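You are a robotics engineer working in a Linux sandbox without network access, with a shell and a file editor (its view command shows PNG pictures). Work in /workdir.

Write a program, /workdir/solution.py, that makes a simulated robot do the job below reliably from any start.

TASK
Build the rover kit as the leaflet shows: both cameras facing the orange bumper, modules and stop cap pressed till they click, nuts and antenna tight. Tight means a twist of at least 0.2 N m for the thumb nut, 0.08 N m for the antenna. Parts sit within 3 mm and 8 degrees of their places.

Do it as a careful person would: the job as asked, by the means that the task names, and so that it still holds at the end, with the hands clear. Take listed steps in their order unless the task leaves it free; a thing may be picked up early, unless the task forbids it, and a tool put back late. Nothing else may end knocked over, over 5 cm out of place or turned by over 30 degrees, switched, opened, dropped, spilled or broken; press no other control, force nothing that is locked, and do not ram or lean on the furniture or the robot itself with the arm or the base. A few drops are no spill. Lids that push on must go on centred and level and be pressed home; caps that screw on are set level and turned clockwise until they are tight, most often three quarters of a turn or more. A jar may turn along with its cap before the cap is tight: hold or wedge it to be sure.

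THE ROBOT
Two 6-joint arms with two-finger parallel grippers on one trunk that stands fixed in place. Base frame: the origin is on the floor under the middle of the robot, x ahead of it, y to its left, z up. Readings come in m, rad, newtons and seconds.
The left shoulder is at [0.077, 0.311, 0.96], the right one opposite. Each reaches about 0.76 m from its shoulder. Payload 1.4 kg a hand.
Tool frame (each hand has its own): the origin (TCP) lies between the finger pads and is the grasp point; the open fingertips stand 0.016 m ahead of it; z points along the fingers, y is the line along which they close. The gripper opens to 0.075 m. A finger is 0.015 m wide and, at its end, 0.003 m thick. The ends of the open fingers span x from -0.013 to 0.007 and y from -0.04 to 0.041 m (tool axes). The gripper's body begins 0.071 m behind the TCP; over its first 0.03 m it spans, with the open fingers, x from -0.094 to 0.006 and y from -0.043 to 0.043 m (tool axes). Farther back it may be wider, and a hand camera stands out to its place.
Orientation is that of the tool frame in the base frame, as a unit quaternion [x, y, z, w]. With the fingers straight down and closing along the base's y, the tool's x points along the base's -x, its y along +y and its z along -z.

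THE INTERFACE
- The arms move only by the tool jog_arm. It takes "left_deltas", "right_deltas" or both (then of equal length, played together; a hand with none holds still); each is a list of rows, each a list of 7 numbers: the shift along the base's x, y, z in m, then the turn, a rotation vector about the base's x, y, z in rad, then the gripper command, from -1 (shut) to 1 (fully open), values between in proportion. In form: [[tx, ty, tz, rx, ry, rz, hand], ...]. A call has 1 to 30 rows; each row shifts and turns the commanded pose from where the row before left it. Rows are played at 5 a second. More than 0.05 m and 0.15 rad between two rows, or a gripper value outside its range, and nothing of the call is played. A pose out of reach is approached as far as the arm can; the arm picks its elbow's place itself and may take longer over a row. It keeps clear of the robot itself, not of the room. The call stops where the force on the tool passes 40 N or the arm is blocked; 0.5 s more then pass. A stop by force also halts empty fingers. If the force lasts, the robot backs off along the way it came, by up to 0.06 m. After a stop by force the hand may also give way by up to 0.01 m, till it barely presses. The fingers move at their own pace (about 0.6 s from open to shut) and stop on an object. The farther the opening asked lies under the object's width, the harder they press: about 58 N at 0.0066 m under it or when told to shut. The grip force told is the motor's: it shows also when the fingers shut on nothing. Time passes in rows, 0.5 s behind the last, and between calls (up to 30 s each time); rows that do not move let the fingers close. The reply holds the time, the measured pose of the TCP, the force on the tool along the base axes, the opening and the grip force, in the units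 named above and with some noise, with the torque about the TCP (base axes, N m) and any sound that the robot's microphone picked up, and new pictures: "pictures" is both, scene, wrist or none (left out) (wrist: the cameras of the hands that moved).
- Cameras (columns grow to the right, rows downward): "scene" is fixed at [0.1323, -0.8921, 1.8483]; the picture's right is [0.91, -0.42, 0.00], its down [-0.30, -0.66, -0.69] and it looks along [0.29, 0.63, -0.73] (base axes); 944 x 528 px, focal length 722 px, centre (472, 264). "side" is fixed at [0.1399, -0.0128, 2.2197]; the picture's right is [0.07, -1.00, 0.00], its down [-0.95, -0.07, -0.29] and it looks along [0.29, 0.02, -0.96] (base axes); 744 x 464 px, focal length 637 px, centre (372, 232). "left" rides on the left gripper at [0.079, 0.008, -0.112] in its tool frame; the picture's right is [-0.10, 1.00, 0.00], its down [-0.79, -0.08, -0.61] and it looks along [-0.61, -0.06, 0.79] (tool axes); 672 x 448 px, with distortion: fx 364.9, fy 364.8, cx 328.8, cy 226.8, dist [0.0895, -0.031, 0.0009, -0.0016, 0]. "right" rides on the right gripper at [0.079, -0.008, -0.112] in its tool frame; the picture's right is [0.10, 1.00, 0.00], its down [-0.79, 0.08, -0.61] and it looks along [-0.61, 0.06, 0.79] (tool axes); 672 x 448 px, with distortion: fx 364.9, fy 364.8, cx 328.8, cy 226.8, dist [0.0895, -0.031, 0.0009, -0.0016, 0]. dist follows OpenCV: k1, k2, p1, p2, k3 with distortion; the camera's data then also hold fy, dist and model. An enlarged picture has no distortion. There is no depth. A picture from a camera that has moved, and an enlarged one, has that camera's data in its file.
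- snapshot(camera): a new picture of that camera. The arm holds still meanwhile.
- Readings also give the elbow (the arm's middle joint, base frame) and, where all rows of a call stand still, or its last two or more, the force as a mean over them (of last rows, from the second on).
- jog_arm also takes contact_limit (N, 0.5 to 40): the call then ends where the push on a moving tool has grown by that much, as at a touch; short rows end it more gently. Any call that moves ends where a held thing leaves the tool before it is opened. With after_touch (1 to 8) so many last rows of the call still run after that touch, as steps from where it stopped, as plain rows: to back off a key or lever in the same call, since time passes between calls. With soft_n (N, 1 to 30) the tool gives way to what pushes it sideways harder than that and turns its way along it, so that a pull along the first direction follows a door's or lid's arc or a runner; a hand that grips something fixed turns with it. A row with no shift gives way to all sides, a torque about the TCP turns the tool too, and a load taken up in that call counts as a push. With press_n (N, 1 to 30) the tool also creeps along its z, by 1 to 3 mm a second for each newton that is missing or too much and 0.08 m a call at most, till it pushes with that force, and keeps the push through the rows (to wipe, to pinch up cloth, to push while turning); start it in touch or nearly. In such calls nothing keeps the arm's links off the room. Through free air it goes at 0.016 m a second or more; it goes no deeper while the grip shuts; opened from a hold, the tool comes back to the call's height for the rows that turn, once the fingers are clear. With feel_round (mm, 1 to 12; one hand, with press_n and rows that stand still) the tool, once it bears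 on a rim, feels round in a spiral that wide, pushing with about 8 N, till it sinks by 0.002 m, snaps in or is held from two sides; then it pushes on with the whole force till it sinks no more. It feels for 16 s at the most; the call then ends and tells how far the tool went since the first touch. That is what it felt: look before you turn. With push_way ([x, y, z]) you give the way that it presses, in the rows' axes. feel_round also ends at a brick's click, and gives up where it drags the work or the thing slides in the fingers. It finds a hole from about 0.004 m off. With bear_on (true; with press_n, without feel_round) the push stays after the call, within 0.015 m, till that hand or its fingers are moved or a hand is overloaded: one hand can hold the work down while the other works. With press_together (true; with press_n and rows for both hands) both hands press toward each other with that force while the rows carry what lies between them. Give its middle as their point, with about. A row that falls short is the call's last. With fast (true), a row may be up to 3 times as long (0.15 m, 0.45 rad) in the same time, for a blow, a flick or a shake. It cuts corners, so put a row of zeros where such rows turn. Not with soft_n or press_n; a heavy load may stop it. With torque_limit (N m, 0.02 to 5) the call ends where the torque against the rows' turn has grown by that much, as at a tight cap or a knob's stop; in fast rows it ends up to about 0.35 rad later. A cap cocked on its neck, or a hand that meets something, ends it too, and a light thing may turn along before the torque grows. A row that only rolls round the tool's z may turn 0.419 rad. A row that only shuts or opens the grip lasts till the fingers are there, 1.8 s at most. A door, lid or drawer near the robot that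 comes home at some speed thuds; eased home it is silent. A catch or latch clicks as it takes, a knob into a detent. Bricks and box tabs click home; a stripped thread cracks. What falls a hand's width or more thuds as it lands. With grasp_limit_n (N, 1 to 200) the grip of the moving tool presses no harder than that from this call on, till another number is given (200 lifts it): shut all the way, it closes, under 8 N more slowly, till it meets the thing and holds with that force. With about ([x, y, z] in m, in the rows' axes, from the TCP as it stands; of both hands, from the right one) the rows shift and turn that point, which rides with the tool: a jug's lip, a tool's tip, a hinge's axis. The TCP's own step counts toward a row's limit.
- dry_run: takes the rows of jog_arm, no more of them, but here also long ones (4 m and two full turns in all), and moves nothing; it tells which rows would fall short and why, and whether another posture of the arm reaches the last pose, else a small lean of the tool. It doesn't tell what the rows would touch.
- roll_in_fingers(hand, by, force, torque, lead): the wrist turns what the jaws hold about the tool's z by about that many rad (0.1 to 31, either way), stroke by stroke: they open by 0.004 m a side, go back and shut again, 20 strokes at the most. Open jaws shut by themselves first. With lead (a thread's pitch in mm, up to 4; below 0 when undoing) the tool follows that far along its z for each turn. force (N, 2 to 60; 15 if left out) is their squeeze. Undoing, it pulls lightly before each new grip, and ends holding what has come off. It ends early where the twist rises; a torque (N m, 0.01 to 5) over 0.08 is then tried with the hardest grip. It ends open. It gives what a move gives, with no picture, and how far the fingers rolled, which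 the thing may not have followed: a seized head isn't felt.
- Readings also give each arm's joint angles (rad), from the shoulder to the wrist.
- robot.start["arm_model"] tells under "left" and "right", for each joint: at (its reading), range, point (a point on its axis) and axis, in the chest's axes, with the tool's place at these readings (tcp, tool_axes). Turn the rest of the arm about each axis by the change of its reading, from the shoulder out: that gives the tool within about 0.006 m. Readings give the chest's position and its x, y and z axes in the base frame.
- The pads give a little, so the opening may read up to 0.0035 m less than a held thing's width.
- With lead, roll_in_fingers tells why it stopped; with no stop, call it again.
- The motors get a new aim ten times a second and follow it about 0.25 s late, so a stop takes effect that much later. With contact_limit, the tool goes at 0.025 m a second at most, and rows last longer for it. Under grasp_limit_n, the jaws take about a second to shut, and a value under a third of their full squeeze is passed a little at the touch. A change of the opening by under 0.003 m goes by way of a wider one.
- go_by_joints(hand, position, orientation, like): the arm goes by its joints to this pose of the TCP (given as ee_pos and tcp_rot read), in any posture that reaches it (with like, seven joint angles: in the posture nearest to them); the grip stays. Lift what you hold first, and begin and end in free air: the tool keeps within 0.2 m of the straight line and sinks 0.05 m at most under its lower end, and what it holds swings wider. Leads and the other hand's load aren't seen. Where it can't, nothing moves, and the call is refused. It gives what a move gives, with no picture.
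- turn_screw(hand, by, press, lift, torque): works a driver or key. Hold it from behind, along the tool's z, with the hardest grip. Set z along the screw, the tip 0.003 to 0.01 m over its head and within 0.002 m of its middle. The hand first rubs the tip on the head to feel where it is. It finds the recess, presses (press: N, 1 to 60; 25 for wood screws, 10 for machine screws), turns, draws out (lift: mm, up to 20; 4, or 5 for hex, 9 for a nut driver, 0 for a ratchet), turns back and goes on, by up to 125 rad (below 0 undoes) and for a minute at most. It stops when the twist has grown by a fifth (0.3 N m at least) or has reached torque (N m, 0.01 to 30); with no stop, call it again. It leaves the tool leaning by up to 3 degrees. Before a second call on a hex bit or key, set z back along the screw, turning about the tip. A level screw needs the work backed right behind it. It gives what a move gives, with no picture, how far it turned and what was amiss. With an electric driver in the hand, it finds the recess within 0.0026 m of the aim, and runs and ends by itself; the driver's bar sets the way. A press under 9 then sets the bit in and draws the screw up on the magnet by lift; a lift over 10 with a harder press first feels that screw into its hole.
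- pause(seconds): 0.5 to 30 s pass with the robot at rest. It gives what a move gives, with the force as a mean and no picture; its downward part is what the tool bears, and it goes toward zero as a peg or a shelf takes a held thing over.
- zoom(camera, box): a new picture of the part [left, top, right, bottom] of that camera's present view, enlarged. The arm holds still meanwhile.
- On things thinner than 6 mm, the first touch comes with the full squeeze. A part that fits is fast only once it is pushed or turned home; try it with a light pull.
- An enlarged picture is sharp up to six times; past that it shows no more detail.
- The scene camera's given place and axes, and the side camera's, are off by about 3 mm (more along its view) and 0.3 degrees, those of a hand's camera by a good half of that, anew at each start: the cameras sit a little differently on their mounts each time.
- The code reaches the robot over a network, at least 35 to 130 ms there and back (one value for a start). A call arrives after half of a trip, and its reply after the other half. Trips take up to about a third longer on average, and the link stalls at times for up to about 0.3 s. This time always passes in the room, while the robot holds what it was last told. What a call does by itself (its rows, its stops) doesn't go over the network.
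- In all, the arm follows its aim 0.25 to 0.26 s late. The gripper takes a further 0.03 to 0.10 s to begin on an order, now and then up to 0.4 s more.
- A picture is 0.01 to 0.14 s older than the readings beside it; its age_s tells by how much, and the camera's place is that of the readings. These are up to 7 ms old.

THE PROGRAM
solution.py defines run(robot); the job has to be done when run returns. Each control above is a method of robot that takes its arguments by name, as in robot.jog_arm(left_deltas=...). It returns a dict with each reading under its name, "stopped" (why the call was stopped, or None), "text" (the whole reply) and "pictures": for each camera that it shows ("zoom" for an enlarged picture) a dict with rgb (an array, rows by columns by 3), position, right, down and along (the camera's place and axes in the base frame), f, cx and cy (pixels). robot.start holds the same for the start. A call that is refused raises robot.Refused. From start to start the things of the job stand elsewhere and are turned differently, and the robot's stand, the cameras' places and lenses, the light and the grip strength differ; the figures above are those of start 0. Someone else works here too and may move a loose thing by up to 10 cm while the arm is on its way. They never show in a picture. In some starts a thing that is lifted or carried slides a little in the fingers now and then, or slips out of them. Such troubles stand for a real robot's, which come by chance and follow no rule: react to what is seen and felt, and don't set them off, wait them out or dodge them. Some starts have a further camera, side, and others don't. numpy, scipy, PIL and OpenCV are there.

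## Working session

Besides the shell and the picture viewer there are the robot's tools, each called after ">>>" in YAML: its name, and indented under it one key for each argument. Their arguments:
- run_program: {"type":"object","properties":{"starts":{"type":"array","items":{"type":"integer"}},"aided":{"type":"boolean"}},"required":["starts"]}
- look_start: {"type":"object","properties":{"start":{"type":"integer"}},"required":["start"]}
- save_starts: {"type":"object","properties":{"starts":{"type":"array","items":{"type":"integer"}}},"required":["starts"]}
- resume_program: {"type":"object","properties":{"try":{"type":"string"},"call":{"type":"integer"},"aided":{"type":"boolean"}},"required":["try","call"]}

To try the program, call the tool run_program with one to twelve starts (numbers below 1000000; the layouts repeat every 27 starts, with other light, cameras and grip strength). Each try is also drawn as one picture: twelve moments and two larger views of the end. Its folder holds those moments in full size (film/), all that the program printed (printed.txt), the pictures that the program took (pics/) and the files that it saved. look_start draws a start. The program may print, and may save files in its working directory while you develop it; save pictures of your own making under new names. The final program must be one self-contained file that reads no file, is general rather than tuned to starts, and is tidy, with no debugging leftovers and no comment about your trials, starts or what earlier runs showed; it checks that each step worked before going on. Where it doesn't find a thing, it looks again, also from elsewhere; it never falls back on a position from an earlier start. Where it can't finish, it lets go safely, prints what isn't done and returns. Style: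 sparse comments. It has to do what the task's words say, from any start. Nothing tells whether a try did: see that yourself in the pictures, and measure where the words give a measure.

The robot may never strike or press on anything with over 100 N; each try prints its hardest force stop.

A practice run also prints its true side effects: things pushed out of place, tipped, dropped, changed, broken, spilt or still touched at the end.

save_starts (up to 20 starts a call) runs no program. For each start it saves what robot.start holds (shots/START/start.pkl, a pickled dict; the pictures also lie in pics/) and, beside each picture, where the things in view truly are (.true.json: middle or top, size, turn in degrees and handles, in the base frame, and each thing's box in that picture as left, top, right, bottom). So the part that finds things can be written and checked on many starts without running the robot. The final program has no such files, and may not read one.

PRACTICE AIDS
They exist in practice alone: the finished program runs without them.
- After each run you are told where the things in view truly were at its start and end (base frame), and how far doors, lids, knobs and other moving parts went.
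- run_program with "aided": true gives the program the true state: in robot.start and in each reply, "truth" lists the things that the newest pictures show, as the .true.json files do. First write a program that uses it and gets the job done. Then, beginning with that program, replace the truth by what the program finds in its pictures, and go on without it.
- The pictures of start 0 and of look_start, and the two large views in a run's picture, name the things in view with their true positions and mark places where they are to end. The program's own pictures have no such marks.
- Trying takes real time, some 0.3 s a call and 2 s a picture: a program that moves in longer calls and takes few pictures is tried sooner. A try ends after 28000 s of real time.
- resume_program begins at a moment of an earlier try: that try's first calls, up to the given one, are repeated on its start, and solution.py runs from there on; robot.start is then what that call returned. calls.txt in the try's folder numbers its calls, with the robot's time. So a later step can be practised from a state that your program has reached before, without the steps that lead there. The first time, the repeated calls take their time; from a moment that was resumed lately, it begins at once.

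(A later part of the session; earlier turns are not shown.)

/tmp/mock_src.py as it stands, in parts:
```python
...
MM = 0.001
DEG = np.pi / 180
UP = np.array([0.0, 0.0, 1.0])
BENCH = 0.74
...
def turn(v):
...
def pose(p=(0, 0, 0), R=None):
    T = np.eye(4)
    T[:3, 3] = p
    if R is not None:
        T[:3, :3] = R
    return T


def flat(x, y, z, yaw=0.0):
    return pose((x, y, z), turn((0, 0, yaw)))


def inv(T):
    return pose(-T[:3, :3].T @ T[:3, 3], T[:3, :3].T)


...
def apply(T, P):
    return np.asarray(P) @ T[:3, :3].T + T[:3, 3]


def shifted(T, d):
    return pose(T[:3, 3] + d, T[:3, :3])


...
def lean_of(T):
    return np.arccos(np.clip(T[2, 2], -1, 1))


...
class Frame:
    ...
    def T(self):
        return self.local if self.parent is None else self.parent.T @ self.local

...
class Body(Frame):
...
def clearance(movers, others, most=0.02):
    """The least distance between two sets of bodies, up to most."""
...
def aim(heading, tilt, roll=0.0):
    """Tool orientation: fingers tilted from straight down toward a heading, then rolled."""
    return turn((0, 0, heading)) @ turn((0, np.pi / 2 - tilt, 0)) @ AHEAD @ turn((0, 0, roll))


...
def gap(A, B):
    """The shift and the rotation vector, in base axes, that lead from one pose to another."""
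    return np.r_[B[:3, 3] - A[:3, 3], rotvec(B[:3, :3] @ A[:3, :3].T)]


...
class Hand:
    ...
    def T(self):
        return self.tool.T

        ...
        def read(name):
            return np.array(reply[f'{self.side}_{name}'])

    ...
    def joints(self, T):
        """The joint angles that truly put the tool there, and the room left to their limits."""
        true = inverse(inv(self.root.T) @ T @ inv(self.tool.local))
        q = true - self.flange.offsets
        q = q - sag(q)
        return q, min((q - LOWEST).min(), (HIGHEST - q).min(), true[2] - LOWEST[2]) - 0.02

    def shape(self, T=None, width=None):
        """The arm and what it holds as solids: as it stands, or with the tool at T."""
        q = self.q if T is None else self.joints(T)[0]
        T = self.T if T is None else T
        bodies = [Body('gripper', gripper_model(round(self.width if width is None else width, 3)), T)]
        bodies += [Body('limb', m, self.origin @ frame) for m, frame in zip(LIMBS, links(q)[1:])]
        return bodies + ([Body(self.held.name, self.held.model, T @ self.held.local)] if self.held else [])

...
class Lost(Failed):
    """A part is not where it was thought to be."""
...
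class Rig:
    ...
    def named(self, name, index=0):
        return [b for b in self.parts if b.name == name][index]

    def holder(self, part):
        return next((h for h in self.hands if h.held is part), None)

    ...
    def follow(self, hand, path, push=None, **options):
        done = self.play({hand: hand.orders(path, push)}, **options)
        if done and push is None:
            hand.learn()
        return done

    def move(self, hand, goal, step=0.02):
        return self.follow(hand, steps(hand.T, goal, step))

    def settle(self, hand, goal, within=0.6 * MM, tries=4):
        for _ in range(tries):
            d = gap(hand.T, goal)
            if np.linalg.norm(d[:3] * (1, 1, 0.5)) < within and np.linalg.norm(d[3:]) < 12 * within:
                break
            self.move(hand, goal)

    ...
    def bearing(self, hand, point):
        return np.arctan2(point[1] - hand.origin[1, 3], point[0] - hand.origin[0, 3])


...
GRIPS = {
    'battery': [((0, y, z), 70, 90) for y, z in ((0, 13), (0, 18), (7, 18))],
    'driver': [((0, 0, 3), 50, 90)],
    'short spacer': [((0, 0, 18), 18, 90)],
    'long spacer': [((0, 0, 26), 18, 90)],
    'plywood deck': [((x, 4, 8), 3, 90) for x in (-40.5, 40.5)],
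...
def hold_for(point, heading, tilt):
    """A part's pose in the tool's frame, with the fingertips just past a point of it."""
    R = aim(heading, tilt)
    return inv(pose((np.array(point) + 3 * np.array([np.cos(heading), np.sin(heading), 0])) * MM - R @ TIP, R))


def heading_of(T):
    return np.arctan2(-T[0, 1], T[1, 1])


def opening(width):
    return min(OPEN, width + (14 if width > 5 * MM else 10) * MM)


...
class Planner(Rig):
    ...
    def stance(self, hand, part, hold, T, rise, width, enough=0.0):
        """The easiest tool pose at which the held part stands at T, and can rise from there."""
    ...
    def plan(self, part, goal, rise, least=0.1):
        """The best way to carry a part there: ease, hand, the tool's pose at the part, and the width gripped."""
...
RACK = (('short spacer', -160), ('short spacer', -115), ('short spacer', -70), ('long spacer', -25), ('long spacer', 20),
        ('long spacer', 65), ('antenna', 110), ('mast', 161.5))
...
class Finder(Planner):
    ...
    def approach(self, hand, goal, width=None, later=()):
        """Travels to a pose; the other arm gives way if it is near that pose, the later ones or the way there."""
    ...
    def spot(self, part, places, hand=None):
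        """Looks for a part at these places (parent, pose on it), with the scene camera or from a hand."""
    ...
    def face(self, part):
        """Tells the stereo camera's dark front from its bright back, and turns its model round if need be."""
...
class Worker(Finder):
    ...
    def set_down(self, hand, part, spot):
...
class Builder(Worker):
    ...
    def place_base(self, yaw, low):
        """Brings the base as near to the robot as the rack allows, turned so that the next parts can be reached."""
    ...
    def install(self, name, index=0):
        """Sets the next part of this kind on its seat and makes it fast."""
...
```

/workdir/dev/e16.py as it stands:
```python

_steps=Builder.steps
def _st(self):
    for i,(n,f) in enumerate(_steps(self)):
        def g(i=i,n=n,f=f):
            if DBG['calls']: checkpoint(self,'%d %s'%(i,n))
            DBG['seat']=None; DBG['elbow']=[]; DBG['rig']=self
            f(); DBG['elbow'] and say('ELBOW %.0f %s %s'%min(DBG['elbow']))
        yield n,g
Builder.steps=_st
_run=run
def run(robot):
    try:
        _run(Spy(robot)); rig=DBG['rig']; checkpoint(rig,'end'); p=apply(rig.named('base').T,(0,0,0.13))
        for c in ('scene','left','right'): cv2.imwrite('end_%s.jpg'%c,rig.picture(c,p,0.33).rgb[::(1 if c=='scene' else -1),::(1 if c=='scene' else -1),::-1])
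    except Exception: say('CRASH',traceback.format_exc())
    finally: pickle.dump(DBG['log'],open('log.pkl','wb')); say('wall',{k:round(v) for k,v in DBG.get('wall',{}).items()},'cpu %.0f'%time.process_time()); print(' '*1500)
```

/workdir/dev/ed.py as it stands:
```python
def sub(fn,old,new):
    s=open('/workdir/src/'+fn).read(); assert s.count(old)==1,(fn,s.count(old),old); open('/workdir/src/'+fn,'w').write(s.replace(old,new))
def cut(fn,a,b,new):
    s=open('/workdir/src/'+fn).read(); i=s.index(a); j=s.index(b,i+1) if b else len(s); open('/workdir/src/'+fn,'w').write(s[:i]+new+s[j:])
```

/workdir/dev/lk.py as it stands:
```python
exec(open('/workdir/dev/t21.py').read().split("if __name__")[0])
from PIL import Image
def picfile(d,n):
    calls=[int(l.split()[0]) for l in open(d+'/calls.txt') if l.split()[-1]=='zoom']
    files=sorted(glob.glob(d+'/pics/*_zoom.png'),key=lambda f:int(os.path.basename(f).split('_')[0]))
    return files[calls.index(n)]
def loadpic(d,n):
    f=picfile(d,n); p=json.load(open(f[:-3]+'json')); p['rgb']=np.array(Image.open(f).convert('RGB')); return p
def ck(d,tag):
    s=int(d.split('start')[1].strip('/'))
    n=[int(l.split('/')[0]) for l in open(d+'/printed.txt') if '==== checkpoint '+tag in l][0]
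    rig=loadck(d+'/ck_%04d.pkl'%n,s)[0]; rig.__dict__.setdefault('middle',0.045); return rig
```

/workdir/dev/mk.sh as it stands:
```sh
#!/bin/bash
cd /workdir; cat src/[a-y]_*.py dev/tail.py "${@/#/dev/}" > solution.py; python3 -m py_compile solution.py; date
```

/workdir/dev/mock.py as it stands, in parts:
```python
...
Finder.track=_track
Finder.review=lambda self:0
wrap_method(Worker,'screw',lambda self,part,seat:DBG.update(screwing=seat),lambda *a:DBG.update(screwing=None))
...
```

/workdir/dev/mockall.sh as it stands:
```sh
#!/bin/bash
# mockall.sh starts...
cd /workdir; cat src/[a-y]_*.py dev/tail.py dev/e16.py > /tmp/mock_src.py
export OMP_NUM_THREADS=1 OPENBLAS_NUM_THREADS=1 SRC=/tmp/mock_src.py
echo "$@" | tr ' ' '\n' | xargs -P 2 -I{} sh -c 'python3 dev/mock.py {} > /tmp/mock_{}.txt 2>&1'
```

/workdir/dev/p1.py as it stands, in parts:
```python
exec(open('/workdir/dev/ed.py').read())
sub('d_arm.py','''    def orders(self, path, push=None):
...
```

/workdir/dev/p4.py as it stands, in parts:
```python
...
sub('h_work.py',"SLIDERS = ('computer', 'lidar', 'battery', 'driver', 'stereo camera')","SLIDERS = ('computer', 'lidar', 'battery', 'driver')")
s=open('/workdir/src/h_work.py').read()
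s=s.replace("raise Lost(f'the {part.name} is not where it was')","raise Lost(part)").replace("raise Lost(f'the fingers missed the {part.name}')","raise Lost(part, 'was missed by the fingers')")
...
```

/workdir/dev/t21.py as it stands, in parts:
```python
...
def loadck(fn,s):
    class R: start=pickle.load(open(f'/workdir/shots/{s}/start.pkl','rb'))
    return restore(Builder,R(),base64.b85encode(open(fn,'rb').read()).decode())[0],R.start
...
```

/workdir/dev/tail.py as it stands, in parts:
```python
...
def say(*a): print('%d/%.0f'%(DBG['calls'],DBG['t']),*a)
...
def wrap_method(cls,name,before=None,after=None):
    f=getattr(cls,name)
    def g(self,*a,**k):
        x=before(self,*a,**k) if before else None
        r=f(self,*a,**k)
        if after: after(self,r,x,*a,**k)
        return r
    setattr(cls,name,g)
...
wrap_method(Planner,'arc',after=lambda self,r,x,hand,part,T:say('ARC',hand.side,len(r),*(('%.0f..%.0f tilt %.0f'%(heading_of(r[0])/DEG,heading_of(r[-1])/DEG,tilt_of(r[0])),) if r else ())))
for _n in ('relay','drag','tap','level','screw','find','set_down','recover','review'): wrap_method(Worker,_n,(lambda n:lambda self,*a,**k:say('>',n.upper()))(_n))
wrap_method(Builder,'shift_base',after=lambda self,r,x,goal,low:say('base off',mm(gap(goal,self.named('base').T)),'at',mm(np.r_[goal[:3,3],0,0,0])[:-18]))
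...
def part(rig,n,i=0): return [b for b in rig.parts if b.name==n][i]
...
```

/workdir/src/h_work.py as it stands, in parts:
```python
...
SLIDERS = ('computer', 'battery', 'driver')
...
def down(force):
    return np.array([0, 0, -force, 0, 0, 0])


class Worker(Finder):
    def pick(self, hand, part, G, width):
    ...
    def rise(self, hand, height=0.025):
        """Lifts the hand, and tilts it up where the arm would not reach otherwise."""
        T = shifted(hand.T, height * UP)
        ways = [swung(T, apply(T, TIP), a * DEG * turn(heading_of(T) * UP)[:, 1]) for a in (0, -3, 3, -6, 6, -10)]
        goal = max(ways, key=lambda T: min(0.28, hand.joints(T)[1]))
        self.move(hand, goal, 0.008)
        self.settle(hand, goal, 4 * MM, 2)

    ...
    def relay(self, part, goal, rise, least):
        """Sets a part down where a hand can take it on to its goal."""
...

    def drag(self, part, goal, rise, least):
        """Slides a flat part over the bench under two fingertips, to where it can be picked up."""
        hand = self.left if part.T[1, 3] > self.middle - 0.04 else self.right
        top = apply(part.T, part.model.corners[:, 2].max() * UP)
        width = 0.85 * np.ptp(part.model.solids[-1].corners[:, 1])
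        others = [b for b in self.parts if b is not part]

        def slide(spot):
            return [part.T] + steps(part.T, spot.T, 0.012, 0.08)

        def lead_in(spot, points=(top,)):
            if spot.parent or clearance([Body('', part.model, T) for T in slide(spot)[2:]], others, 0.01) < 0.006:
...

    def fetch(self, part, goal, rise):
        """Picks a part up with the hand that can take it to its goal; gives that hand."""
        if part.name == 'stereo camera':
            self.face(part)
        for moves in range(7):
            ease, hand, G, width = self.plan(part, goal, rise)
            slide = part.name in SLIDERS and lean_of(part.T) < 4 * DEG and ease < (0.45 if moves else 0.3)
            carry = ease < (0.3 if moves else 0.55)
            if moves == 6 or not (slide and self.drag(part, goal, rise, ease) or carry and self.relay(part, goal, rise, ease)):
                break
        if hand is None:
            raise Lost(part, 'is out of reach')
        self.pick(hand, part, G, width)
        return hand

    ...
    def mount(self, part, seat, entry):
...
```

```bash
cd /workdir; cat > dev/t51.py <<'E'
exec(open('/workdir/dev/t47.py').read().split("if __name__")[0])
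for d in sorted(glob.glob('/workdir/runs/02[345]_*')):
    s=int(d.split('start')[1]); f=sorted(glob.glob(d+'/ck_*.pkl'))
    if len(f)<2 or not os.path.exists(f'/workdir/shots/{s}'): continue
    out=[d[14:]]
    for fn in (f[1],f[-1]):
        try: rig=loadck(fn,s)[0]
        except Exception as e: out.append(str(e)); continue
        h=rig.right
        R=max(x for x in np.arange(0.74,0.83,0.001) if h.joints(pose((x,-0.36,BENCH))@inv(hold_for((0,0,24),-0.08,62*DEG)))[0][2]>-57*DEG)
        out.append('%s R0 %.0f root %s off %s lidar %.0f'%(fn[-8:-4],R*1000,gap(h.origin,h.root.T)[:3]*1000,h.flange.offsets/DEG,rig.named('lidar').T[0,3]*1000))
    print(*out)
E
OMP_NUM_THREADS=1 python3 dev/t51.py | sed 's/  */ /g'
```

```text
023_start10 0059 R0 783 root [-1.09 -2.65 1.31] off [-0.45 0.1 -0.09 -0.48 2.29 2.76] lidar 785 0227 R0 783 root [-0.82 -2.26 1.1 ] off [-0.43 0.14 0.03 -0.54 2.19 2.75] lidar 785
023_start11 0059 R0 794 root [ 9.18 -4.35 -0.02] off [-0.19 0.1 -0.12 2.48 0.5 1.37] lidar 676 0233 R0 794 root [ 8.78 -3.74 -1.13] off [-0.15 0.34 -0.31 2.64 0.43 1.31] lidar 676
023_start13 0048 R0 773 root [-11.57 -2.65 -2.35] off [-0.04 -0.13 -0.01 -2.39 -0.1 3.88] lidar 671 1274 R0 769 root [-15.53 -4.27 3.26] off [-0.06 0.89 -0.32 -3. 0. 3.87] lidar 577
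023_start14 0059 R0 792 root [6.9 0.81 0.12] off [ 0.12 0.52 0.15 1.76 -0.9 -0.5 ] lidar 703 1759 R0 790 root [ 5.95 -0.56 1.34] off [ 0.18 1.07 0.14 1.42 -0.58 -0.42] lidar 588
023_start15 0060 R0 787 root [2.09 1.73 0.47] off [-0.3 0.16 -0.18 1.05 0.6 0.67] lidar 773 1394 R0 786 root [2.18 0.3 0.12] off [-0.14 0.61 0.19 0.89 0.65 0.86] lidar 773
023_start16 0049 R0 787 root [ 0.61 -2.85 -1.62] off [-0.12 0.02 -0.19 0.1 0.13 -0.28] lidar 733 1089 R0 785 root [ 0.7 -3.94 0.76] off [-0.07 0.77 0.05 -0.08 0.32 -0.34] lidar 576
023_start30 0075 R0 781 root [-3.19 -1.92 -0.27] off [ 0.07 0.41 0.38 -1.76 -0.95 3.09] lidar 745 1588 R0 780 root [-3.75 -4.26 3.84] off [ 0.35 1.28 0.69 -2.51 -0.96 3.35] lidar 585
023_start4 0056 R0 790 root [5.51 6.32 1.06] off [ 0.14 0.09 0.08 1.36 -1.54 -0.89] lidar 746 0744 R0 788 root [4.97 6.34 0.78] off [ 0.15 0.72 0.25 1.28 -1.45 -0.97] lidar 578
023_start6 0051 R0 776 root [-8.01 1.54 0.2 ] off [ 0.03 -0.01 0.22 -1.95 -0.5 0.64] lidar 656 1076 R0 775 root [-9. 0.44 2.63] off [ 0.17 0.52 0.28 -2.14 -0.55 0.72] lidar 570
023_start7 0074 R0 783 root [-1.61 2.24 0.01] off [-0.65 -0.07 -0.12 0.71 0.39 5.32] lidar 745 1464 R0 781 root [-3.45 1.65 1.2 ] off [-0.6 0.46 -0.28 0.52 0.69 5.36] lidar 569
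023_start8 0058 R0 779 root [-5.24 4.3 -0.77] off [ 0.13 0.31 0.18 -0.47 -0.89 -2.66] lidar 691 1183 R0 777 root [-6.55 4.02 0.69] off [ 0.15 0.97 0.19 -0.86 -0.65 -2.6 ] lidar 574
023_start9 0050 R0 800 root [15.38 0.23 -1.47] off [-0.35 0.42 0.36 3.1 0.63 -0.69] lidar 661 0255 R0 799 root [13.5 0.47 -5.26] off [-0.42 0.67 -0.57 3.81 0.7 -0.84] lidar 661
024_start27 0055 R0 787 root [ 0.91 -3.65 -1.45] off [-0.16 0. -0.26 1.32 0.56 5.19] lidar 674 1112 R0 785 root [ 0.76 -3.84 -0.25] off [-0.18 0.56 -0.06 1.13 0.65 5.11] lidar 577
024_start28 0051 R0 787 root [1.89 0.78 0.36] off [ 0.01 0.13 -0.11 0.81 -0.21 -1.26] lidar 659 1059 R0 786 root [2.07 0.92 0.57] off [-0.05 0.9 0.26 0.81 0.09 -1.36] lidar 579
024_start29 0052 R0 790 root [ 7.03 7.41 -0.84] off [-0.54 0.03 0.63 1.39 0.75 -0.12] lidar 678 0052 R0 790 root [ 7.03 7.41 -0.84] off [-0.54 0.03 0.63 1.39 0.75 -0.12] lidar 678
024_start3 0064 R0 780 root [-4.65 -0.65 0.72] off [ 0.01 0.44 0.63 -2.11 -1.03 3.23] lidar 742 1116 R0 778 root [-5.5 -2.35 3.42] off [ 0.21 1.31 0.79 -2.65 -1.1 3.38] lidar 591
024_start31 0050 R0 789 root [4.2 0.26 1.05] off [ 0.11 0.15 -0.02 1.4 -1.4 -0.71] lidar 746 1122 R0 788 root [4.25 0.53 1.09] off [ 0.21 0.67 0.35 1.17 -1.4 -0.73] lidar 580
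024_start32 0052 R0 822 root [ 33.39 -10.53 -7.68] off [ 0.15 1.31 -3.49 11.13 2. -1.39] lidar 655 0052 R0 822 root [ 33.39 -10.53 -7.68] off [ 0.15 1.31 -3.49 11.13 2. -1.39] lidar 655
024_start33 0068 R0 774 root [-9.71 1.97 1.04] off [-0.09 -0.04 0.28 -2.04 -0.55 0.73] lidar 655 1089 R0 774 root [-9.93 0.53 3.43] off [ 0.05 0.47 0.22 -2.21 -0.52 0.83] lidar 583
024_start35 0051 R0 783 root [-2.86 4.82 -1.57] off [-0.05 0.36 -0.23 -0.15 -0.81 -2.89] lidar 696 1100 R0 781 root [-3.28 3.51 1.32] off [ 0.19 1.16 0.22 -0.93 -0.59 -2.65] lidar 599
024_start36 0060 R0 799 root [14.37 4.13 -2.05] off [-0.29 0.24 0.41 3.26 0.54 -0.54] lidar 659 1123 R0 796 root [11.95 3.3 -0.71] off [-0.28 1.06 -0.05 3.21 0.88 -0.57] lidar 611
024_start37 0070 R0 784 root [-0.15 -4.18 4.05] off [-0.28 0.25 0.43 -0.79 1.86 3.19] lidar 784 1172 R0 783 root [-0.88 -3.43 2.65] off [-0.37 0.31 0.34 -0.8 2. 3.05] lidar 590
024_start39 0052 R0 796 root [10.88 -0.36 -0.47] off [ 0.39 0.14 0.02 2.19 -1.33 -0.95] lidar 788 1027 R0 795 root [10.56 -1.36 -0.27] off [ 0.53 0.55 0.04 2.11 -1.43 -0.86] lidar 574
024_start41 0052 R0 792 root [7.14 0.49 0.04] off [ 0.2 0.51 0.39 1.43 -0.98 -0.1 ] lidar 703 1359 R0 790 root [5.38 0.17 0.23] off [ 0.18 0.93 0.3 1.38 -0.61 -0.24] lidar 609
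025_start17 0067 R0 775 root [-9.64 5.67 0.52] off [ 0.13 0.41 -0.35 -1.73 -2.29 -0.19] lidar 673 1107 R0 774 root [-9.91 4.36 0.96] off [ 0.25 1.11 -0.32 -1.92 -2.13 -0.15] lidar 586
025_start18 0056 R0 762 root [-23.77 -4.5 -0.27] off [-0.09 0.22 -0.56 -4.08 -0.05 1.64] lidar 801 0482 R0 761 root [-24.55 -4.52 -0.27] off [-0.13 0.33 -0.81 -3.96 -0.12 1.55] lidar 801
025_start19 0054 R0 804 root [18.35 -0.29 -3.82] off [ 0.12 -0.05 -0.31 4.04 -0.89 2.77] lidar 657 0698 R0 802 root [17.42 -1.29 -2.7 ] off [ 0.18 0.66 -0.19 3.87 -0.82 2.69] lidar 657
025_start20 0062 R0 784 root [-0.45 -5.78 1.27] off [-0.29 -0.04 0.04 -0.55 2.09 0.7 ] lidar 801 0431 R0 783 root [-1.98 -5.88 0.28] off [-0.29 0.13 -0.05 -0.66 1.92 0.67] lidar 801
025_start21 0053 R0 799 root [14.91 -1.16 -1.35] off [-0.03 0.33 0.22 3.64 0.34 -0.24] lidar 666 1247 R0 798 root [13.62 -2.33 -1.15] off [ 0.14 1.14 -0.06 3.48 0.4 -0.13] lidar 612
025_start22 0063 R0 773 root [-11.23 3.41 2.77] off [ 0.1 0.45 -0.06 -2.6 -1.07 0.02] lidar 734 1052 R0 772 root [-12.25 2.8 2.14] off [ 0.16 0.94 -0.01 -2.73 -1.02 0.1 ] lidar 583
025_start23 0071 R0 788 root [2.75 1.22 0.08] off [-0.06 0.29 -0.41 0.92 0.51 -1.83] lidar 657 1214 R0 788 root [2.96 0.37 0.32] off [-0.05 0.67 -0.39 0.76 0.58 -1.81] lidar 598
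025_start24 0100 R0 776 root [-8.14 0.37 -0.98] off [-0.16 -0.01 0.34 -1.73 -0.98 0.18] lidar 655 0821 R0 776 root [-7.68 0.34 1.26] off [-0.36 0.56 0.64 -1.76 -0.24 0. ] lidar 656
025_start25 0054 R0 792 root [7.63 3. 2.24] off [-0.22 0.3 0.27 0.75 0.93 -0.31] lidar 673 1125 R0 792 root [8.17 2.4 2.44] off [-0.07 0.96 0.51 0.64 1.01 -0.17] lidar 585
025_start56 0060 R0 788 root [4.3 1.06 1.61] off [-0.13 0.32 0.51 1.41 0.42 0.14] lidar 678 1058 R0 787 root [3.35 1.54 1.36] off [-0.33 0.57 0.58 1.31 0.61 0.1 ] lidar 587
025_start59 0056 R0 823 root [ 34.16 -17.86 -26.04] off [ 0.05 -0.39 -2.59 13.4 2.01 -1.57] lidar 655 0531 R0 818 root [ 28.93 -14.14 -20.53] off [-0.35 0.73 -3.91 13.18 2.27 -2.01] lidar 656
```

```bash
cd /workdir; cat > /tmp/e.py <<'E'
exec(open('/workdir/dev/ed.py').read())
sub('src/h_work.py','''    def fetch(self, part, goal, rise):
        """Picks a part up with the hand that can take it to its goal; gives that hand."""
        if part.name == 'stereo camera':
            self.face(part)
        for moves in range(7):
            ease, hand, G, width = self.plan(part, goal, rise)
            slide = part.name in SLIDERS and lean_of(part.T) < 4 * DEG and ease < (0.45 if moves else 0.3)
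            carry = ease < (0.3 if moves else 0.55)
            if moves == 6 or not (slide and self.drag(part, goal, rise, ease) or carry and self.relay(part, goal, rise, ease)):
                break
''','''    def rake(self, part):
        """Draws a part that lies beyond the fingers' reach nearer with the foot of the mast."""
        hand, mast = self.nearest(part), self.named('mast')
        if part.parent or mast.parent is not self.named('rack') or np.linalg.norm(gap(hand.origin, part.T)[:2]) < 0.62:
            return False
        others = [b for b in self.parts if b is not part]
        hold, width = max(((hold_for(point, h * DEG, 32 * DEG), w * MM) for point, w, h in GRIPS['mast'][3:]),
                          key=lambda way: min(0.6, self.stance(hand, mast, way[0], mast.T, 0.04, opening(way[1]))[0]))

        def stroke(heading, length):
            """Pairs of the tool's pose and the part's."""
            ahead, R = turn(heading * UP)[:, 0], aim(heading, 77 * DEG)
            corners = apply(part.T, part.model.corners) - part.T[:3, 3]
            foot = part.T[:3, 3] + ((corners @ ahead).max() + 0.022) * ahead + (corners[:, 2].max() - 0.007) * UP
            return [(pose(foot - R @ hold[:3, 3] - s * ahead, R), shifted(part.T, min(0, 0.006 - s) * ahead))
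                    for s in np.arange(0, length, 0.005)]

        def clear(way):
            return all(self.ease(hand, G, width, part) > 0.3 and clearance([Body('', part.model, T)], others, 0.01) > 0.003
                       for G, T in stroke(*way)[::2])

        way = next(filter(clear, [(self.bearing(hand, part.T[:3, 3]) + a * DEG, length)
                                  for length in (0.078, 0.058, 0.038) for a in (0, 12, -12, 24, -24)]), None)
        if way is None:
            return False
        self.pick(hand, mast, mast.T @ inv(hold), width)
        above = shifted(stroke(*way)[0][0], 0.03 * UP)
        self.approach(hand, above)
        self.settle(hand, above, 2 * MM, 2)
        path, places = zip(*stroke(*way))
        self.move(hand, path[0], 0.006)
        self.settle(hand, path[0], 2 * MM, 2)
        self.follow(hand, path, down(0.3))
        part.local = places[-1]
        self.rise(hand, 0.04)
        self.stow(mast)
        if not self.spot(part, [(None, part.local)], hand):
            raise Lost(part)
        return True

    def stow(self, mast):
        self.mount(mast, Frame(flat(dict(RACK)['mast'] * MM, 0, 8 * MM), self.named('rack')), 14.5 * MM)

    def fetch(self, part, goal, rise):
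        """Picks a part up with the hand that can take it to its goal; gives that hand."""
        if self.holder(self.named('mast')):
            self.stow(self.named('mast'))
        if part.name == 'stereo camera':
            self.face(part)
        for moves in range(7):
            ease, hand, G, width = self.plan(part, goal, rise)
            slide = part.name in SLIDERS and lean_of(part.T) < 4 * DEG and ease < (0.45 if moves else 0.3)
            carry = ease < (0.3 if moves else 0.55)
            if moves == 3 and not hand and self.rake(part):
                continue
            if moves == 6 or not (slide and self.drag(part, goal, rise, ease) or carry and self.relay(part, goal, rise, ease)
                                  or not hand and self.rake(part)):
                break
''')
sub('src/h_work.py',"        hand = self.left if part.T[1, 3] > self.middle - 0.04 else self.right\n        top =","        hand = self.nearest(part)\n        top =")
sub('src/h_work.py','''    def drag(self,''','''    def nearest(self, part):
        return self.left if part.T[1, 3] > self.middle - 0.04 else self.right

    def drag(self,''')
E
python3 /tmp/e.py; grep -n "Finder.review=" dev/mock.py; sed -i 's/^Finder.review=lambda self:0/Finder.review=lambda self:0\nFinder.spot=lambda self,part,places,hand=None:hand is None or self.overlook(hand,part.T[:3,3],15,0.26)\npaint=lambda *a:0.5/' dev/mock.py; (time timeout 500 dev/mockall.sh 20 18); dev/ms.sh 20 18; sed -n '/==== 19/,/==== 20/p' /tmp/mock_18.txt
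```

```text
15:Finder.review=lambda self:0
######## 20
| 1bas e-37(shift_base) | 2dri 1.00 l t44 h10 e-24(rise) | 3bat 1.00 l t44 h6 e1(rise) | 4sho 0.74 l t52 h-18 e-50(align) | 5sho 0.82 l t44 h-23 e-18(align) | 6sho 0.81 l t44 h-29 e-17(align) | 7ply 0.37 l t52 h-0 > RELAY e-12(pick) | 8ste > FACE -97 -> -97 0.97 r t44 h82 > LEVEL e-31(rise) | 9tur e-16(shift_base) | 10com 0.10 > DRAG 0.10 > DRAG 0.91 l t36 h-70 e-49(drag) | 11lon 0.85 l t44 h-21 e-38(align) | 12lon 0.83 r t58 h25 e-29(align) | 13lon 0.83 l t44 h-41 e2(align) | 14top 1.00 r t44 h7 e-43(align) | 15nut 0.23 r t66 h31 > RELAY > SET_DOWN 1.00 l t44 h-26 > SCREW ARC l 14 34..-70 t56 ARC r 1 13..13 t68 e-41(rise) | 16nut 0.92 r t52 h-6 > SCREW ARC l 5 -11..-43 t50 ARC r 9 71..7 t68 e-41(rise) | 17nut 1.00 r t44 h0 > SCREW ARC l 19 45..-99 t44 ARC r 16 99..-21 t60 e-40(rise) | 18sto 0.92 r t52 h9 e-44(rise) | 19lid 0.10 > RELAY the lidar is out of reach > RECOVER > REVIEW 0.10 > RELAY the lidar is out of reach > RECOVER > REVIEW 0.10 > RELAY the lidar is out of reach > RECOVER > REVIEW 0.10 > RELAY the lidar is out of reach > RECOVER > REVIEW 0.10 > RELAY the lidar is out of reach > RECOVER > REVIEW 0.10 > RELAY the lidar is out of reach > RECOVER > REVIEW 0.10 > RELAY the lidar is out of reach Stopped: the lidar could not be fitted. Not done: lidar, antenna, mast. ==== end 
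######## 18
| 1bas e-46(shift_base) | 2dri 1.00 l t44 h-22 e-28(rise) | 3bat 1.00 l t44 h-6 e-1(rise) | 4sho 0.72 l t55 h-13 e-45(align) | 5sho 0.82 l t44 h-19 e-23(align) | 6sho 0.81 l t44 h-24 e-20(align) | 7ply 0.37 l t52 h-0 > RELAY e-12(align) | 8ste > FACE -69 -> -69 0.10 > RELAY > SET_DOWN 1.00 r t44 h93 > LEVEL e-48(rise) | 9tur e-15(shift_base) | 10com 0.10 > DRAG 0.90 l t36 h-72 e-40(rise) | 11lon 0.85 l t44 h-29 e-42(align) | 12lon 0.83 r t58 h16 e-28(align) | 13lon 0.83 l t44 h-38 e-1(align) | 14top 1.00 r t44 h5 e-42(rise) | 15nut 0.10 > RELAY > SET_DOWN 1.00 l t44 h-27 > SCREW ARC l 14 34..-70 t56 ARC r 2 12..4 t68 e-46(rise) | 16nut 0.92 r t52 h-8 > SCREW ARC l 3 -0..-16 t56 ARC r 9 70..6 t68 e-40(rise) | 17nut 1.00 r t44 h-12 > SCREW ARC l 19 44..-100 t56 ARC r 17 102..-26 t68 e-40(rise) | 18sto 0.92 r t52 h3 e-42(rise) | 19lid 0.10 > RELAY the lidar is out of reach > RECOVER > REVIEW 0.10 > RELAY the lidar is out of reach > RECOVER > REVIEW 0.10 > RELAY the lidar is out of reach > RECOVER > REVIEW 0.10 > RELAY the lidar is out of reach > RECOVER > REVIEW 0.10 > RELAY the lidar is out of reach > RECOVER > REVIEW 0.10 > RELAY the lidar is out of reach > RECOVER > REVIEW 0.10 > RELAY the lidar is out of reach Stopped: the lidar could not be fitted. Not done: lidar, antenna, mast. ==== end 
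601/556 ==== 19 lidar
601/556 ==== checkpoint 19 lidar
601/556 PLAN lidar 0.10 0.8s
601/556 > RELAY
the lidar is out of reach
601/556 > RECOVER
603/567 > REVIEW
608/567   confirm rack scene False at 457 54 740 yaw -87 | 
608/567   confirm lidar scene False at 801 -365 740 yaw -90 | 
608/567 PLAN lidar 0.10 0.8s
608/567 > RELAY
the lidar is out of reach
608/567 > RECOVER
608/567 > REVIEW
612/567   confirm rack scene False at 457 54 740 yaw -87 | 
612/567   confirm lidar scene False at 801 -365 740 yaw -90 | 
612/567 PLAN lidar 0.10 0.8s
612/567 > RELAY
the lidar is out of reach
612/567 > RECOVER
612/567 > REVIEW
616/567   confirm rack scene False at 457 54 740 yaw -87 | 
616/567   confirm lidar scene False at 801 -365 740 yaw -90 | 
616/567 PLAN lidar 0.10 0.7s
616/567 > RELAY
the lidar is out of reach
616/567 > RECOVER
616/567 > REVIEW
620/567   confirm rack scene False at 457 54 740 yaw -87 | 
620/567   confirm lidar scene False at 801 -365 740 yaw -90 | 
620/567 PLAN lidar 0.10 0.8s
620/567 > RELAY
the lidar is out of reach
620/567 > RECOVER
620/567 > REVIEW
624/567   confirm rack scene False at 457 54 740 yaw -87 | 
624/567   confirm lidar scene False at 801 -365 740 yaw -90 | 
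624/567 PLAN lidar 0.10 0.7s
624/567 > RELAY
the lidar is out of reach
624/567 > RECOVER
624/567 > REVIEW
628/567   confirm rack scene False at 457 54 740 yaw -87 | 
628/567   confirm lidar scene False at 801 -365 740 yaw -90 | 
628/567 PLAN lidar 0.10 0.8s
628/567 > RELAY
the lidar is out of reach
Stopped: the lidar could not be fitted. Not done: lidar, antenna, mast.
630/572 ==== end
634/573 wall {'jog_arm': 0, 'pause': 0, 'zoom': 0} cpu 56
                                                                                                                                                                                                                                                                                                                                                                                                                                                                                                                                                                                                                                                                                                                                                                                                                                                                                                                                                                                                                                                                                                                                                                                                                                                                                                                                                                                                                                                                                                                                                            
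sim 573.0000000000002 calls 432 pics 202 cpu 55.76941657066345
Traceback (most recent call last):
  File "/tmp/e.py", line 2, in <module>
    sub('src/h_work.py','''    def fetch(self, part, goal, rise):
    ~~~^^^^^^^^^^^^^^^^^^^^^^^^^^^^^^^^^^^^^^^^^^^^^^^^^^^^^^^^^^
            """Picks a part up with the hand that can take it to its goal; gives that hand."""
            ^^^^^^^^^^^^^^^^^^^^^^^^^^^^^^^^^^^^^^^^^^^^^^^^^^^^^^^^^^^^^^^^^^^^^^^^^^^^^^^^^^
    ...<65 lines>...
                    break
                    ^^^^^
    ''')
    ^^^^
  File "<string>", line 2, in sub
FileNotFoundError: [Errno 2] No such file or directory: '/workdir/src/src/h_work.py'

real	0m56.224s
user	1m47.778s
sys	0m1.404s
```

>>> save_starts:
  starts: [45,47,50,52,51,53,58,72,74,77,86,64]

```text
shots/45: start.pkl, pics/000_scene.true.json, pics/000_right.true.json, pics/000_left.true.json, pics/000_side.true.json
shots/47: start.pkl, pics/000_scene.true.json, pics/000_right.true.json, pics/000_left.true.json, pics/000_side.true.json
shots/50: start.pkl, pics/000_scene.true.json, pics/000_right.true.json, pics/000_left.true.json, pics/000_side.true.json
shots/52: start.pkl, pics/000_scene.true.json, pics/000_right.true.json, pics/000_left.true.json, pics/000_side.true.json
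shots/51: start.pkl, pics/000_scene.true.json, pics/000_right.true.json, pics/000_left.true.json, pics/000_side.true.json
shots/53: start.pkl, pics/000_scene.true.json, pics/000_right.true.json, pics/000_left.true.json, pics/000_side.true.json
shots/58: start.pkl, pics/000_scene.true.json, pics/000_right.true.json, pics/000_left.true.json, pics/000_side.true.json
shots/72: start.pkl, pics/000_scene.true.json, pics/000_right.true.json, pics/000_left.true.json, pics/000_side.true.json
shots/74: start.pkl, pics/000_scene.true.json, pics/000_right.true.json, pics/000_left.true.json, pics/000_side.true.json
shots/77: start.pkl, pics/000_scene.true.json, pics/000_right.true.json, pics/000_left.true.json, pics/000_side.true.json
shots/86: start.pkl, pics/000_scene.true.json, pics/000_right.true.json, pics/000_left.true.json, pics/000_side.true.json
shots/64: start.pkl, pics/000_scene.true.json, pics/000_right.true.json, pics/000_left.true.json, pics/000_side.true.json
```

```bash
cd /workdir; sed -i "s#'src/h_work.py'#'h_work.py'#" /tmp/e.py; python3 /tmp/e.py; sed -i "s/for _n in ('relay','drag',/for _n in ('rake','stow','relay','drag',/" dev/tail.py;  (time timeout 500 dev/mockall.sh 20 18); for s in 18 20; do sed -n '/==== 19/,/==== 20/p' /tmp/mock_$s.txt | head -40 | cut -c1-200; done
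```

```text
601/556 ==== 19 lidar
601/556 ==== checkpoint 19 lidar
601/556 PLAN lidar 0.10 0.8s
601/556 > RELAY
601/556 > RAKE
607/563     r grip w 40.0 0
612/574 > STOW
628/586     r grip w 58.0 0
633/591 PLAN lidar 0.87 right tilt 48 head -5 0.2s
639/598     r grip w 54.0 0
656/612     r grip w 67.0 0
660/614 ELBOW -49 r move/pick
660/614 ==== 20 antenna
592/539 ==== 19 lidar
592/539 ==== checkpoint 19 lidar
592/539 PLAN lidar 0.10 0.8s
592/539 > RELAY
592/539 > RAKE
598/546     r grip w 40.0 0
603/557 > STOW
619/569     r grip w 58.0 0
624/574 PLAN lidar 0.92 right tilt 52 head -5 0.3s
630/580     r grip w 54.0 0
647/594     r grip w 67.0 0
651/596 ELBOW -38 r move/pick
651/596 ==== 20 antenna
real	0m52.394s
user	1m42.014s
sys	0m1.372s
```

```bash
cd /workdir; cat > dev/e17.py <<'E'
def _st0(self):
    def lidar():
        p=self.named('lidar')
        if not self.rake(p):
            m=self.named('mast'); self.pick(self.right,m,m.T@inv(hold_for((0,0,85),90*DEG,32*DEG)),0.04); self.stow(m)
        say('lidar now',p.T[:3,3]*1000)
    def computer():
        p=self.named('computer'); goal=self.named('base').T@pose(np.array([0,20,91])*MM)
        h=self.fetch(p,goal,0.02); self.set_down(h,p,Frame(self.home[1]))
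    def safe(f):
        def g():
            try: f()
            except Failed as e:
                say('FAILED',e)
                if any(h.held for h in self.hands): raise
        return g
    yield 'look round',self.survey
    yield 'face',lambda:self.face(self.named('stereo camera'))
    yield 'lidar',safe(lidar)
    yield 'base',lambda:self.place_base(-28,110)
    yield 'computer',safe(computer)
Builder.steps=_st0
E
cat src/[a-y]_*.py dev/tail.py dev/e17.py dev/e16.py > /tmp/m2.py; for s in 18 23; do (SRC=/tmp/m2.py OMP_NUM_THREADS=1 python3 dev/mock.py $s | cut -c1-160 > /tmp/m2_$s.txt) & done; wait; cat /tmp/m2_18.txt /tmp/m2_23.txt; dev/mk.sh e17.py e16.py
```

```text
2/6 ==== 1 face
11/16 > FACE -69 -> -69
11/16 ==== 2 lidar
11/16 > RAKE
17/21     r grip w 40.0 0
22/33 > STOW
38/47     r grip w 58.0 0
43/52 lidar now [ 732.  -358.7  740. ]
43/52 ELBOW -31 r move/rake
43/52 ==== 3 base
59/71 base off -0.0 -0.0 -0.1 0.0 0.0 -0.0 at 615.8 47.4
75/85 base off -0.0 -0.0 0.0 0.0 0.0 0.0 at 593.0 40.0
75/85 ELBOW -45 l move/shift_base
75/85 ==== 4 computer
75/85 PLAN computer 0.10 0.2s
75/85 > DRAG
75/85 > RELAY
75/85 > RAKE
75/85 FAILED the computer is out of reach
The rover is built.
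77/92 ==== end
81/92 wall {'jog_arm': 0, 'pause': 0, 'zoom': 0} cpu 22
                                                                                                                                                                
sim 92.2 calls 58 pics 23 cpu 21.74516987800598
2/6 ==== 1 face
11/16 > FACE -101 -> -101
11/16 ==== 2 lidar
11/16 > RAKE
17/22     r grip w 40.0 0
18/23 > STOW
35/38     r grip w 58.0 0
39/39 lidar now [ 657.6 -348.3  740. ]
39/39 ELBOW 0 r move/pick
39/39 ==== 3 base
55/59 base off -0.0 0.0 0.0 0.0 0.0 0.0 at 617.0 50.0
55/59 ELBOW -33 l move/shift_base
55/59 ==== 4 computer
55/59 PLAN computer 0.10 0.2s
55/59 > DRAG
65/72 PLAN computer 0.10 0.2s
65/72 > DRAG
65/72 > RELAY
65/72 > RAKE
66/75     route left 0.018 None 4.1s
66/75     route left 0.01 None 3.7s
66/75     route left 0.005 None 3.3s
66/75 FAILED no clear way for the arm
66/75 ELBOW -52 l move/drag
The rover is built.
68/79 ==== end
72/80 wall {'jog_arm': 0, 'pause': 0, 'zoom': 0} cpu 25
                                                                                                                                                                
sim 79.9 calls 51 pics 21 cpu 25.039822101593018
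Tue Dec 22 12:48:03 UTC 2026
```

```bash
cd /workdir; cat > dev/e18.py <<'E'
wrap_method(Worker,'pick',lambda self,hand,part,G,width:part.name=='mast' and say('pick mast',hand.side,heading_of(G)/DEG,hand.joints(G)[0]/DEG,[self.stance(hand,part,hold_for(p,h*DEG,32*DEG),part.T,0.04,opening(w*MM),-9)[0] for p,w,h in GRIPS['mast'][3:]],[(b.name,round(1000*clearance(hand.shape(G,opening(width))[:1],[b],0.02))) for b in self.parts if clearance(hand.shape(G,opening(width))[:1],[b],0.02)<0.015]))
E
cat src/[a-y]_*.py dev/tail.py dev/e17.py dev/e18.py dev/e16.py > /tmp/m2.py; for s in 18 23; do (SRC=/tmp/m2.py OMP_NUM_THREADS=1 python3 dev/mock.py $s | grep "pick mast" > /tmp/m2_$s.txt) & done; wait; cat /tmp/m2_18.txt /tmp/m2_23.txt
```

```text
11/16 pick mast right 2.799999999999995 [ 28.2  27.2  13.5  19.5 -13.2  22. ] [1.0, np.float64(-0.5106059884085224), 1.0] [('mast', 7)]
11/16 pick mast right 2.6999999999999957 [ 29.3  33.5   3.5  23.4 -13.8  23. ] [1.0, np.float64(-1.2279416761310782), 1.0] [('mast', 7)]
65/72 pick mast left 2.7000886991542656 [-45.7  66.  -56.3  57.4  23.4 -43.7] [np.float64(-0.5168645322595703), np.float64(-0.5168570901584467), np.float64(-1.4449121822673199)] [('mast', 7)]
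```

```bash
cd /workdir; cat > /tmp/e.py <<'E'
exec(open('/workdir/dev/ed.py').read())
cut('h_work.py','''        if part.parent or mast.parent is not self.named('rack')''','''        def stroke(heading, length)''','''        grips = [(hold_for(point, h * DEG, tilt * DEG), w * MM) for tilt in (32, 40, 46) for point, w, h in GRIPS['mast'][3:]]
        grips = [(hold, w) for hold, w in grips if self.stance(hand, mast, hold, mast.T, 0.04, opening(w))[0] > 0.55]
        if part.parent or mast.parent is not self.named('rack') or not grips or np.linalg.norm(gap(hand.origin, part.T)[:2]) < 0.62:
            return False
        (hold, width), others = grips[0], [b for b in self.parts if b is not part]

''')
E
python3 /tmp/e.py; grep -n -A14 "def rake" src/h_work.py
python3 - <<'E'
s=open('/workdir/dev/e17.py').read()
s=s.replace("    yield 'base',lambda:self.place_base(-28,110)\n","    yield 'base',lambda:self.place_base(-115,75)\n    yield 'driver',lambda:self.install('driver')\n    yield 'battery',lambda:self.install('battery')\n")
s=s.replace("goal=self.named('base').T@pose(np.array([0,20,91])*MM)","goal=flat(0.56,0.06,0.99,-28*DEG)")
open('/workdir/dev/e17.py','w').write(s)
E
cat src/[a-y]_*.py dev/tail.py dev/e17.py dev/e18.py dev/e16.py > /tmp/m2.py; for s in 20 23 5 25; do (SRC=/tmp/m2.py OMP_NUM_THREADS=1 python3 dev/mock.py $s | sed -n '/==== 6/,$p' | cut -c1-150 > /tmp/m2_$s.txt) & done; wait; cat /tmp/m2_{20,23,5,25}.txt
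```

```text
243:    def rake(self, part):
244-        """Draws a part that lies beyond the fingers' reach nearer with the foot of the mast."""
245-        hand, mast = self.nearest(part), self.named('mast')
246-        grips = [(hold_for(point, h * DEG, tilt * DEG), w * MM) for tilt in (32, 40, 46) for point, w, h in GRIPS['mast'][3:]]
247-        grips = [(hold, w) for hold, w in grips if self.stance(hand, mast, hold, mast.T, 0.04, opening(w))[0] > 0.55]
248-        if part.parent or mast.parent is not self.named('rack') or not grips or np.linalg.norm(gap(hand.origin, part.T)[:2]) < 0.62:
249-            return False
250-        (hold, width), others = grips[0], [b for b in self.parts if b is not part]
251-
252-        def stroke(heading, length):
253-            """Pairs of the tool's pose and the part's."""
254-            ahead, R = turn(heading * UP)[:, 0], aim(heading, 77 * DEG)
255-            corners = apply(part.T, part.model.corners) - part.T[:3, 3]
256-            foot = part.T[:3, 3] + ((corners @ ahead).max() + 0.022) * ahead + (corners[:, 2].max() - 0.007) * UP
257-            return [(pose(foot - R @ hold[:3, 3] - s * ahead, R), shifted(part.T, min(0, 0.006 - s) * ahead))
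112/112 ==== 6 computer
112/112 PLAN computer 0.10 0.1s
112/112 > DRAG
122/125 PLAN computer 0.10 0.1s
122/125 > DRAG
122/125 > RELAY
122/125 > RAKE
122/125 pick mast left -85.77700385966705 [-41.2  57.3 -33.3  29.2 -30.4  34.4] [np.float64(-0.5168603489536415), np.float64(-0.5170051692608111), np.
129/138     l grip w 22.0 0
135/154 > STOW
151/169     l grip w 40.0 0
156/175 PLAN computer 0.10 0.1s
156/175 > DRAG
156/175 > RELAY
156/175 > RAKE
156/175 FAILED the computer is out of reach
156/175 ELBOW -49 l move/drag
The rover is built.
158/180 ==== end
162/181 wall {'jog_arm': 0, 'pause': 0, 'zoom': 0} cpu 31
                                                                                                                                                      
sim 180.6 calls 114 pics 48 cpu 45.76771688461304
108/100 ==== 6 computer
108/100 PLAN computer 0.10 0.1s
108/100 > DRAG
118/112 PLAN computer 0.10 0.1s
118/112 > DRAG
128/125 PLAN computer 1.00 left tilt 44 head -53 0.0s
134/132     l grip w 50.0 0
135/134 > SET_DOWN
144/144     l grip w 68.0 0
145/145 ELBOW -52 l move/drag
The rover is built.
148/154 ==== end
152/154 wall {'jog_arm': 0, 'pause': 0, 'zoom': 0} cpu 13
                                                                                                                                                      
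sim 154.0 calls 108 pics 44 cpu 26.089559316635132
107/94 ==== 6 computer
107/94 PLAN computer 0.10 0.1s
107/94 > DRAG
117/106 PLAN computer 0.10 0.1s
117/106 > DRAG
127/119 PLAN computer 0.63 left tilt 44 head -77 0.1s
133/127     l grip w 50.0 0
134/129 > SET_DOWN
143/137     l grip w 63.0 0
144/139 ELBOW -50 l move/drag
The rover is built.
146/148 ==== end
150/149 wall {'jog_arm': 0, 'pause': 0, 'zoom': 0} cpu 17
                                                                                                                                                      
sim 148.8 calls 106 pics 44 cpu 31.9012508392334
107/95 ==== 6 computer
107/95 PLAN computer 0.10 0.1s
107/95 > DRAG
117/106 PLAN computer 0.10 0.1s
117/106 > DRAG
117/106 > RELAY
117/106 > RAKE
117/106 pick mast left -1.4000619034622754 [-52.   60.6 -43.1  44.   29.9 -43. ] [np.float64(-0.5169320184627656), np.float64(-0.5169298911225219), np
124/118     l grip w 40.0 0
129/133 > STOW
145/149     l grip w 58.0 0
150/156 PLAN computer 0.10 0.1s
150/156 > DRAG
160/167 PLAN computer 1.00 left tilt 44 head -58 0.0s
166/175     l grip w 50.0 0
167/176 > SET_DOWN
176/186     l grip w 68.0 0
177/187 ELBOW -49 l move/pick
The rover is built.
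179/196 ==== end
183/196 wall {'jog_arm': 0, 'pause': 0, 'zoom': 0} cpu 23
                                                                                                                                                      
sim 196.1999999999999 calls 130 pics 53 cpu 37.691938638687134
```

```bash
cd /workdir; dev/mk.sh e17.py e16.py; rm -rf dev/src_026; cp -r src dev/src_026
```

```text
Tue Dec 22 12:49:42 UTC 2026
```

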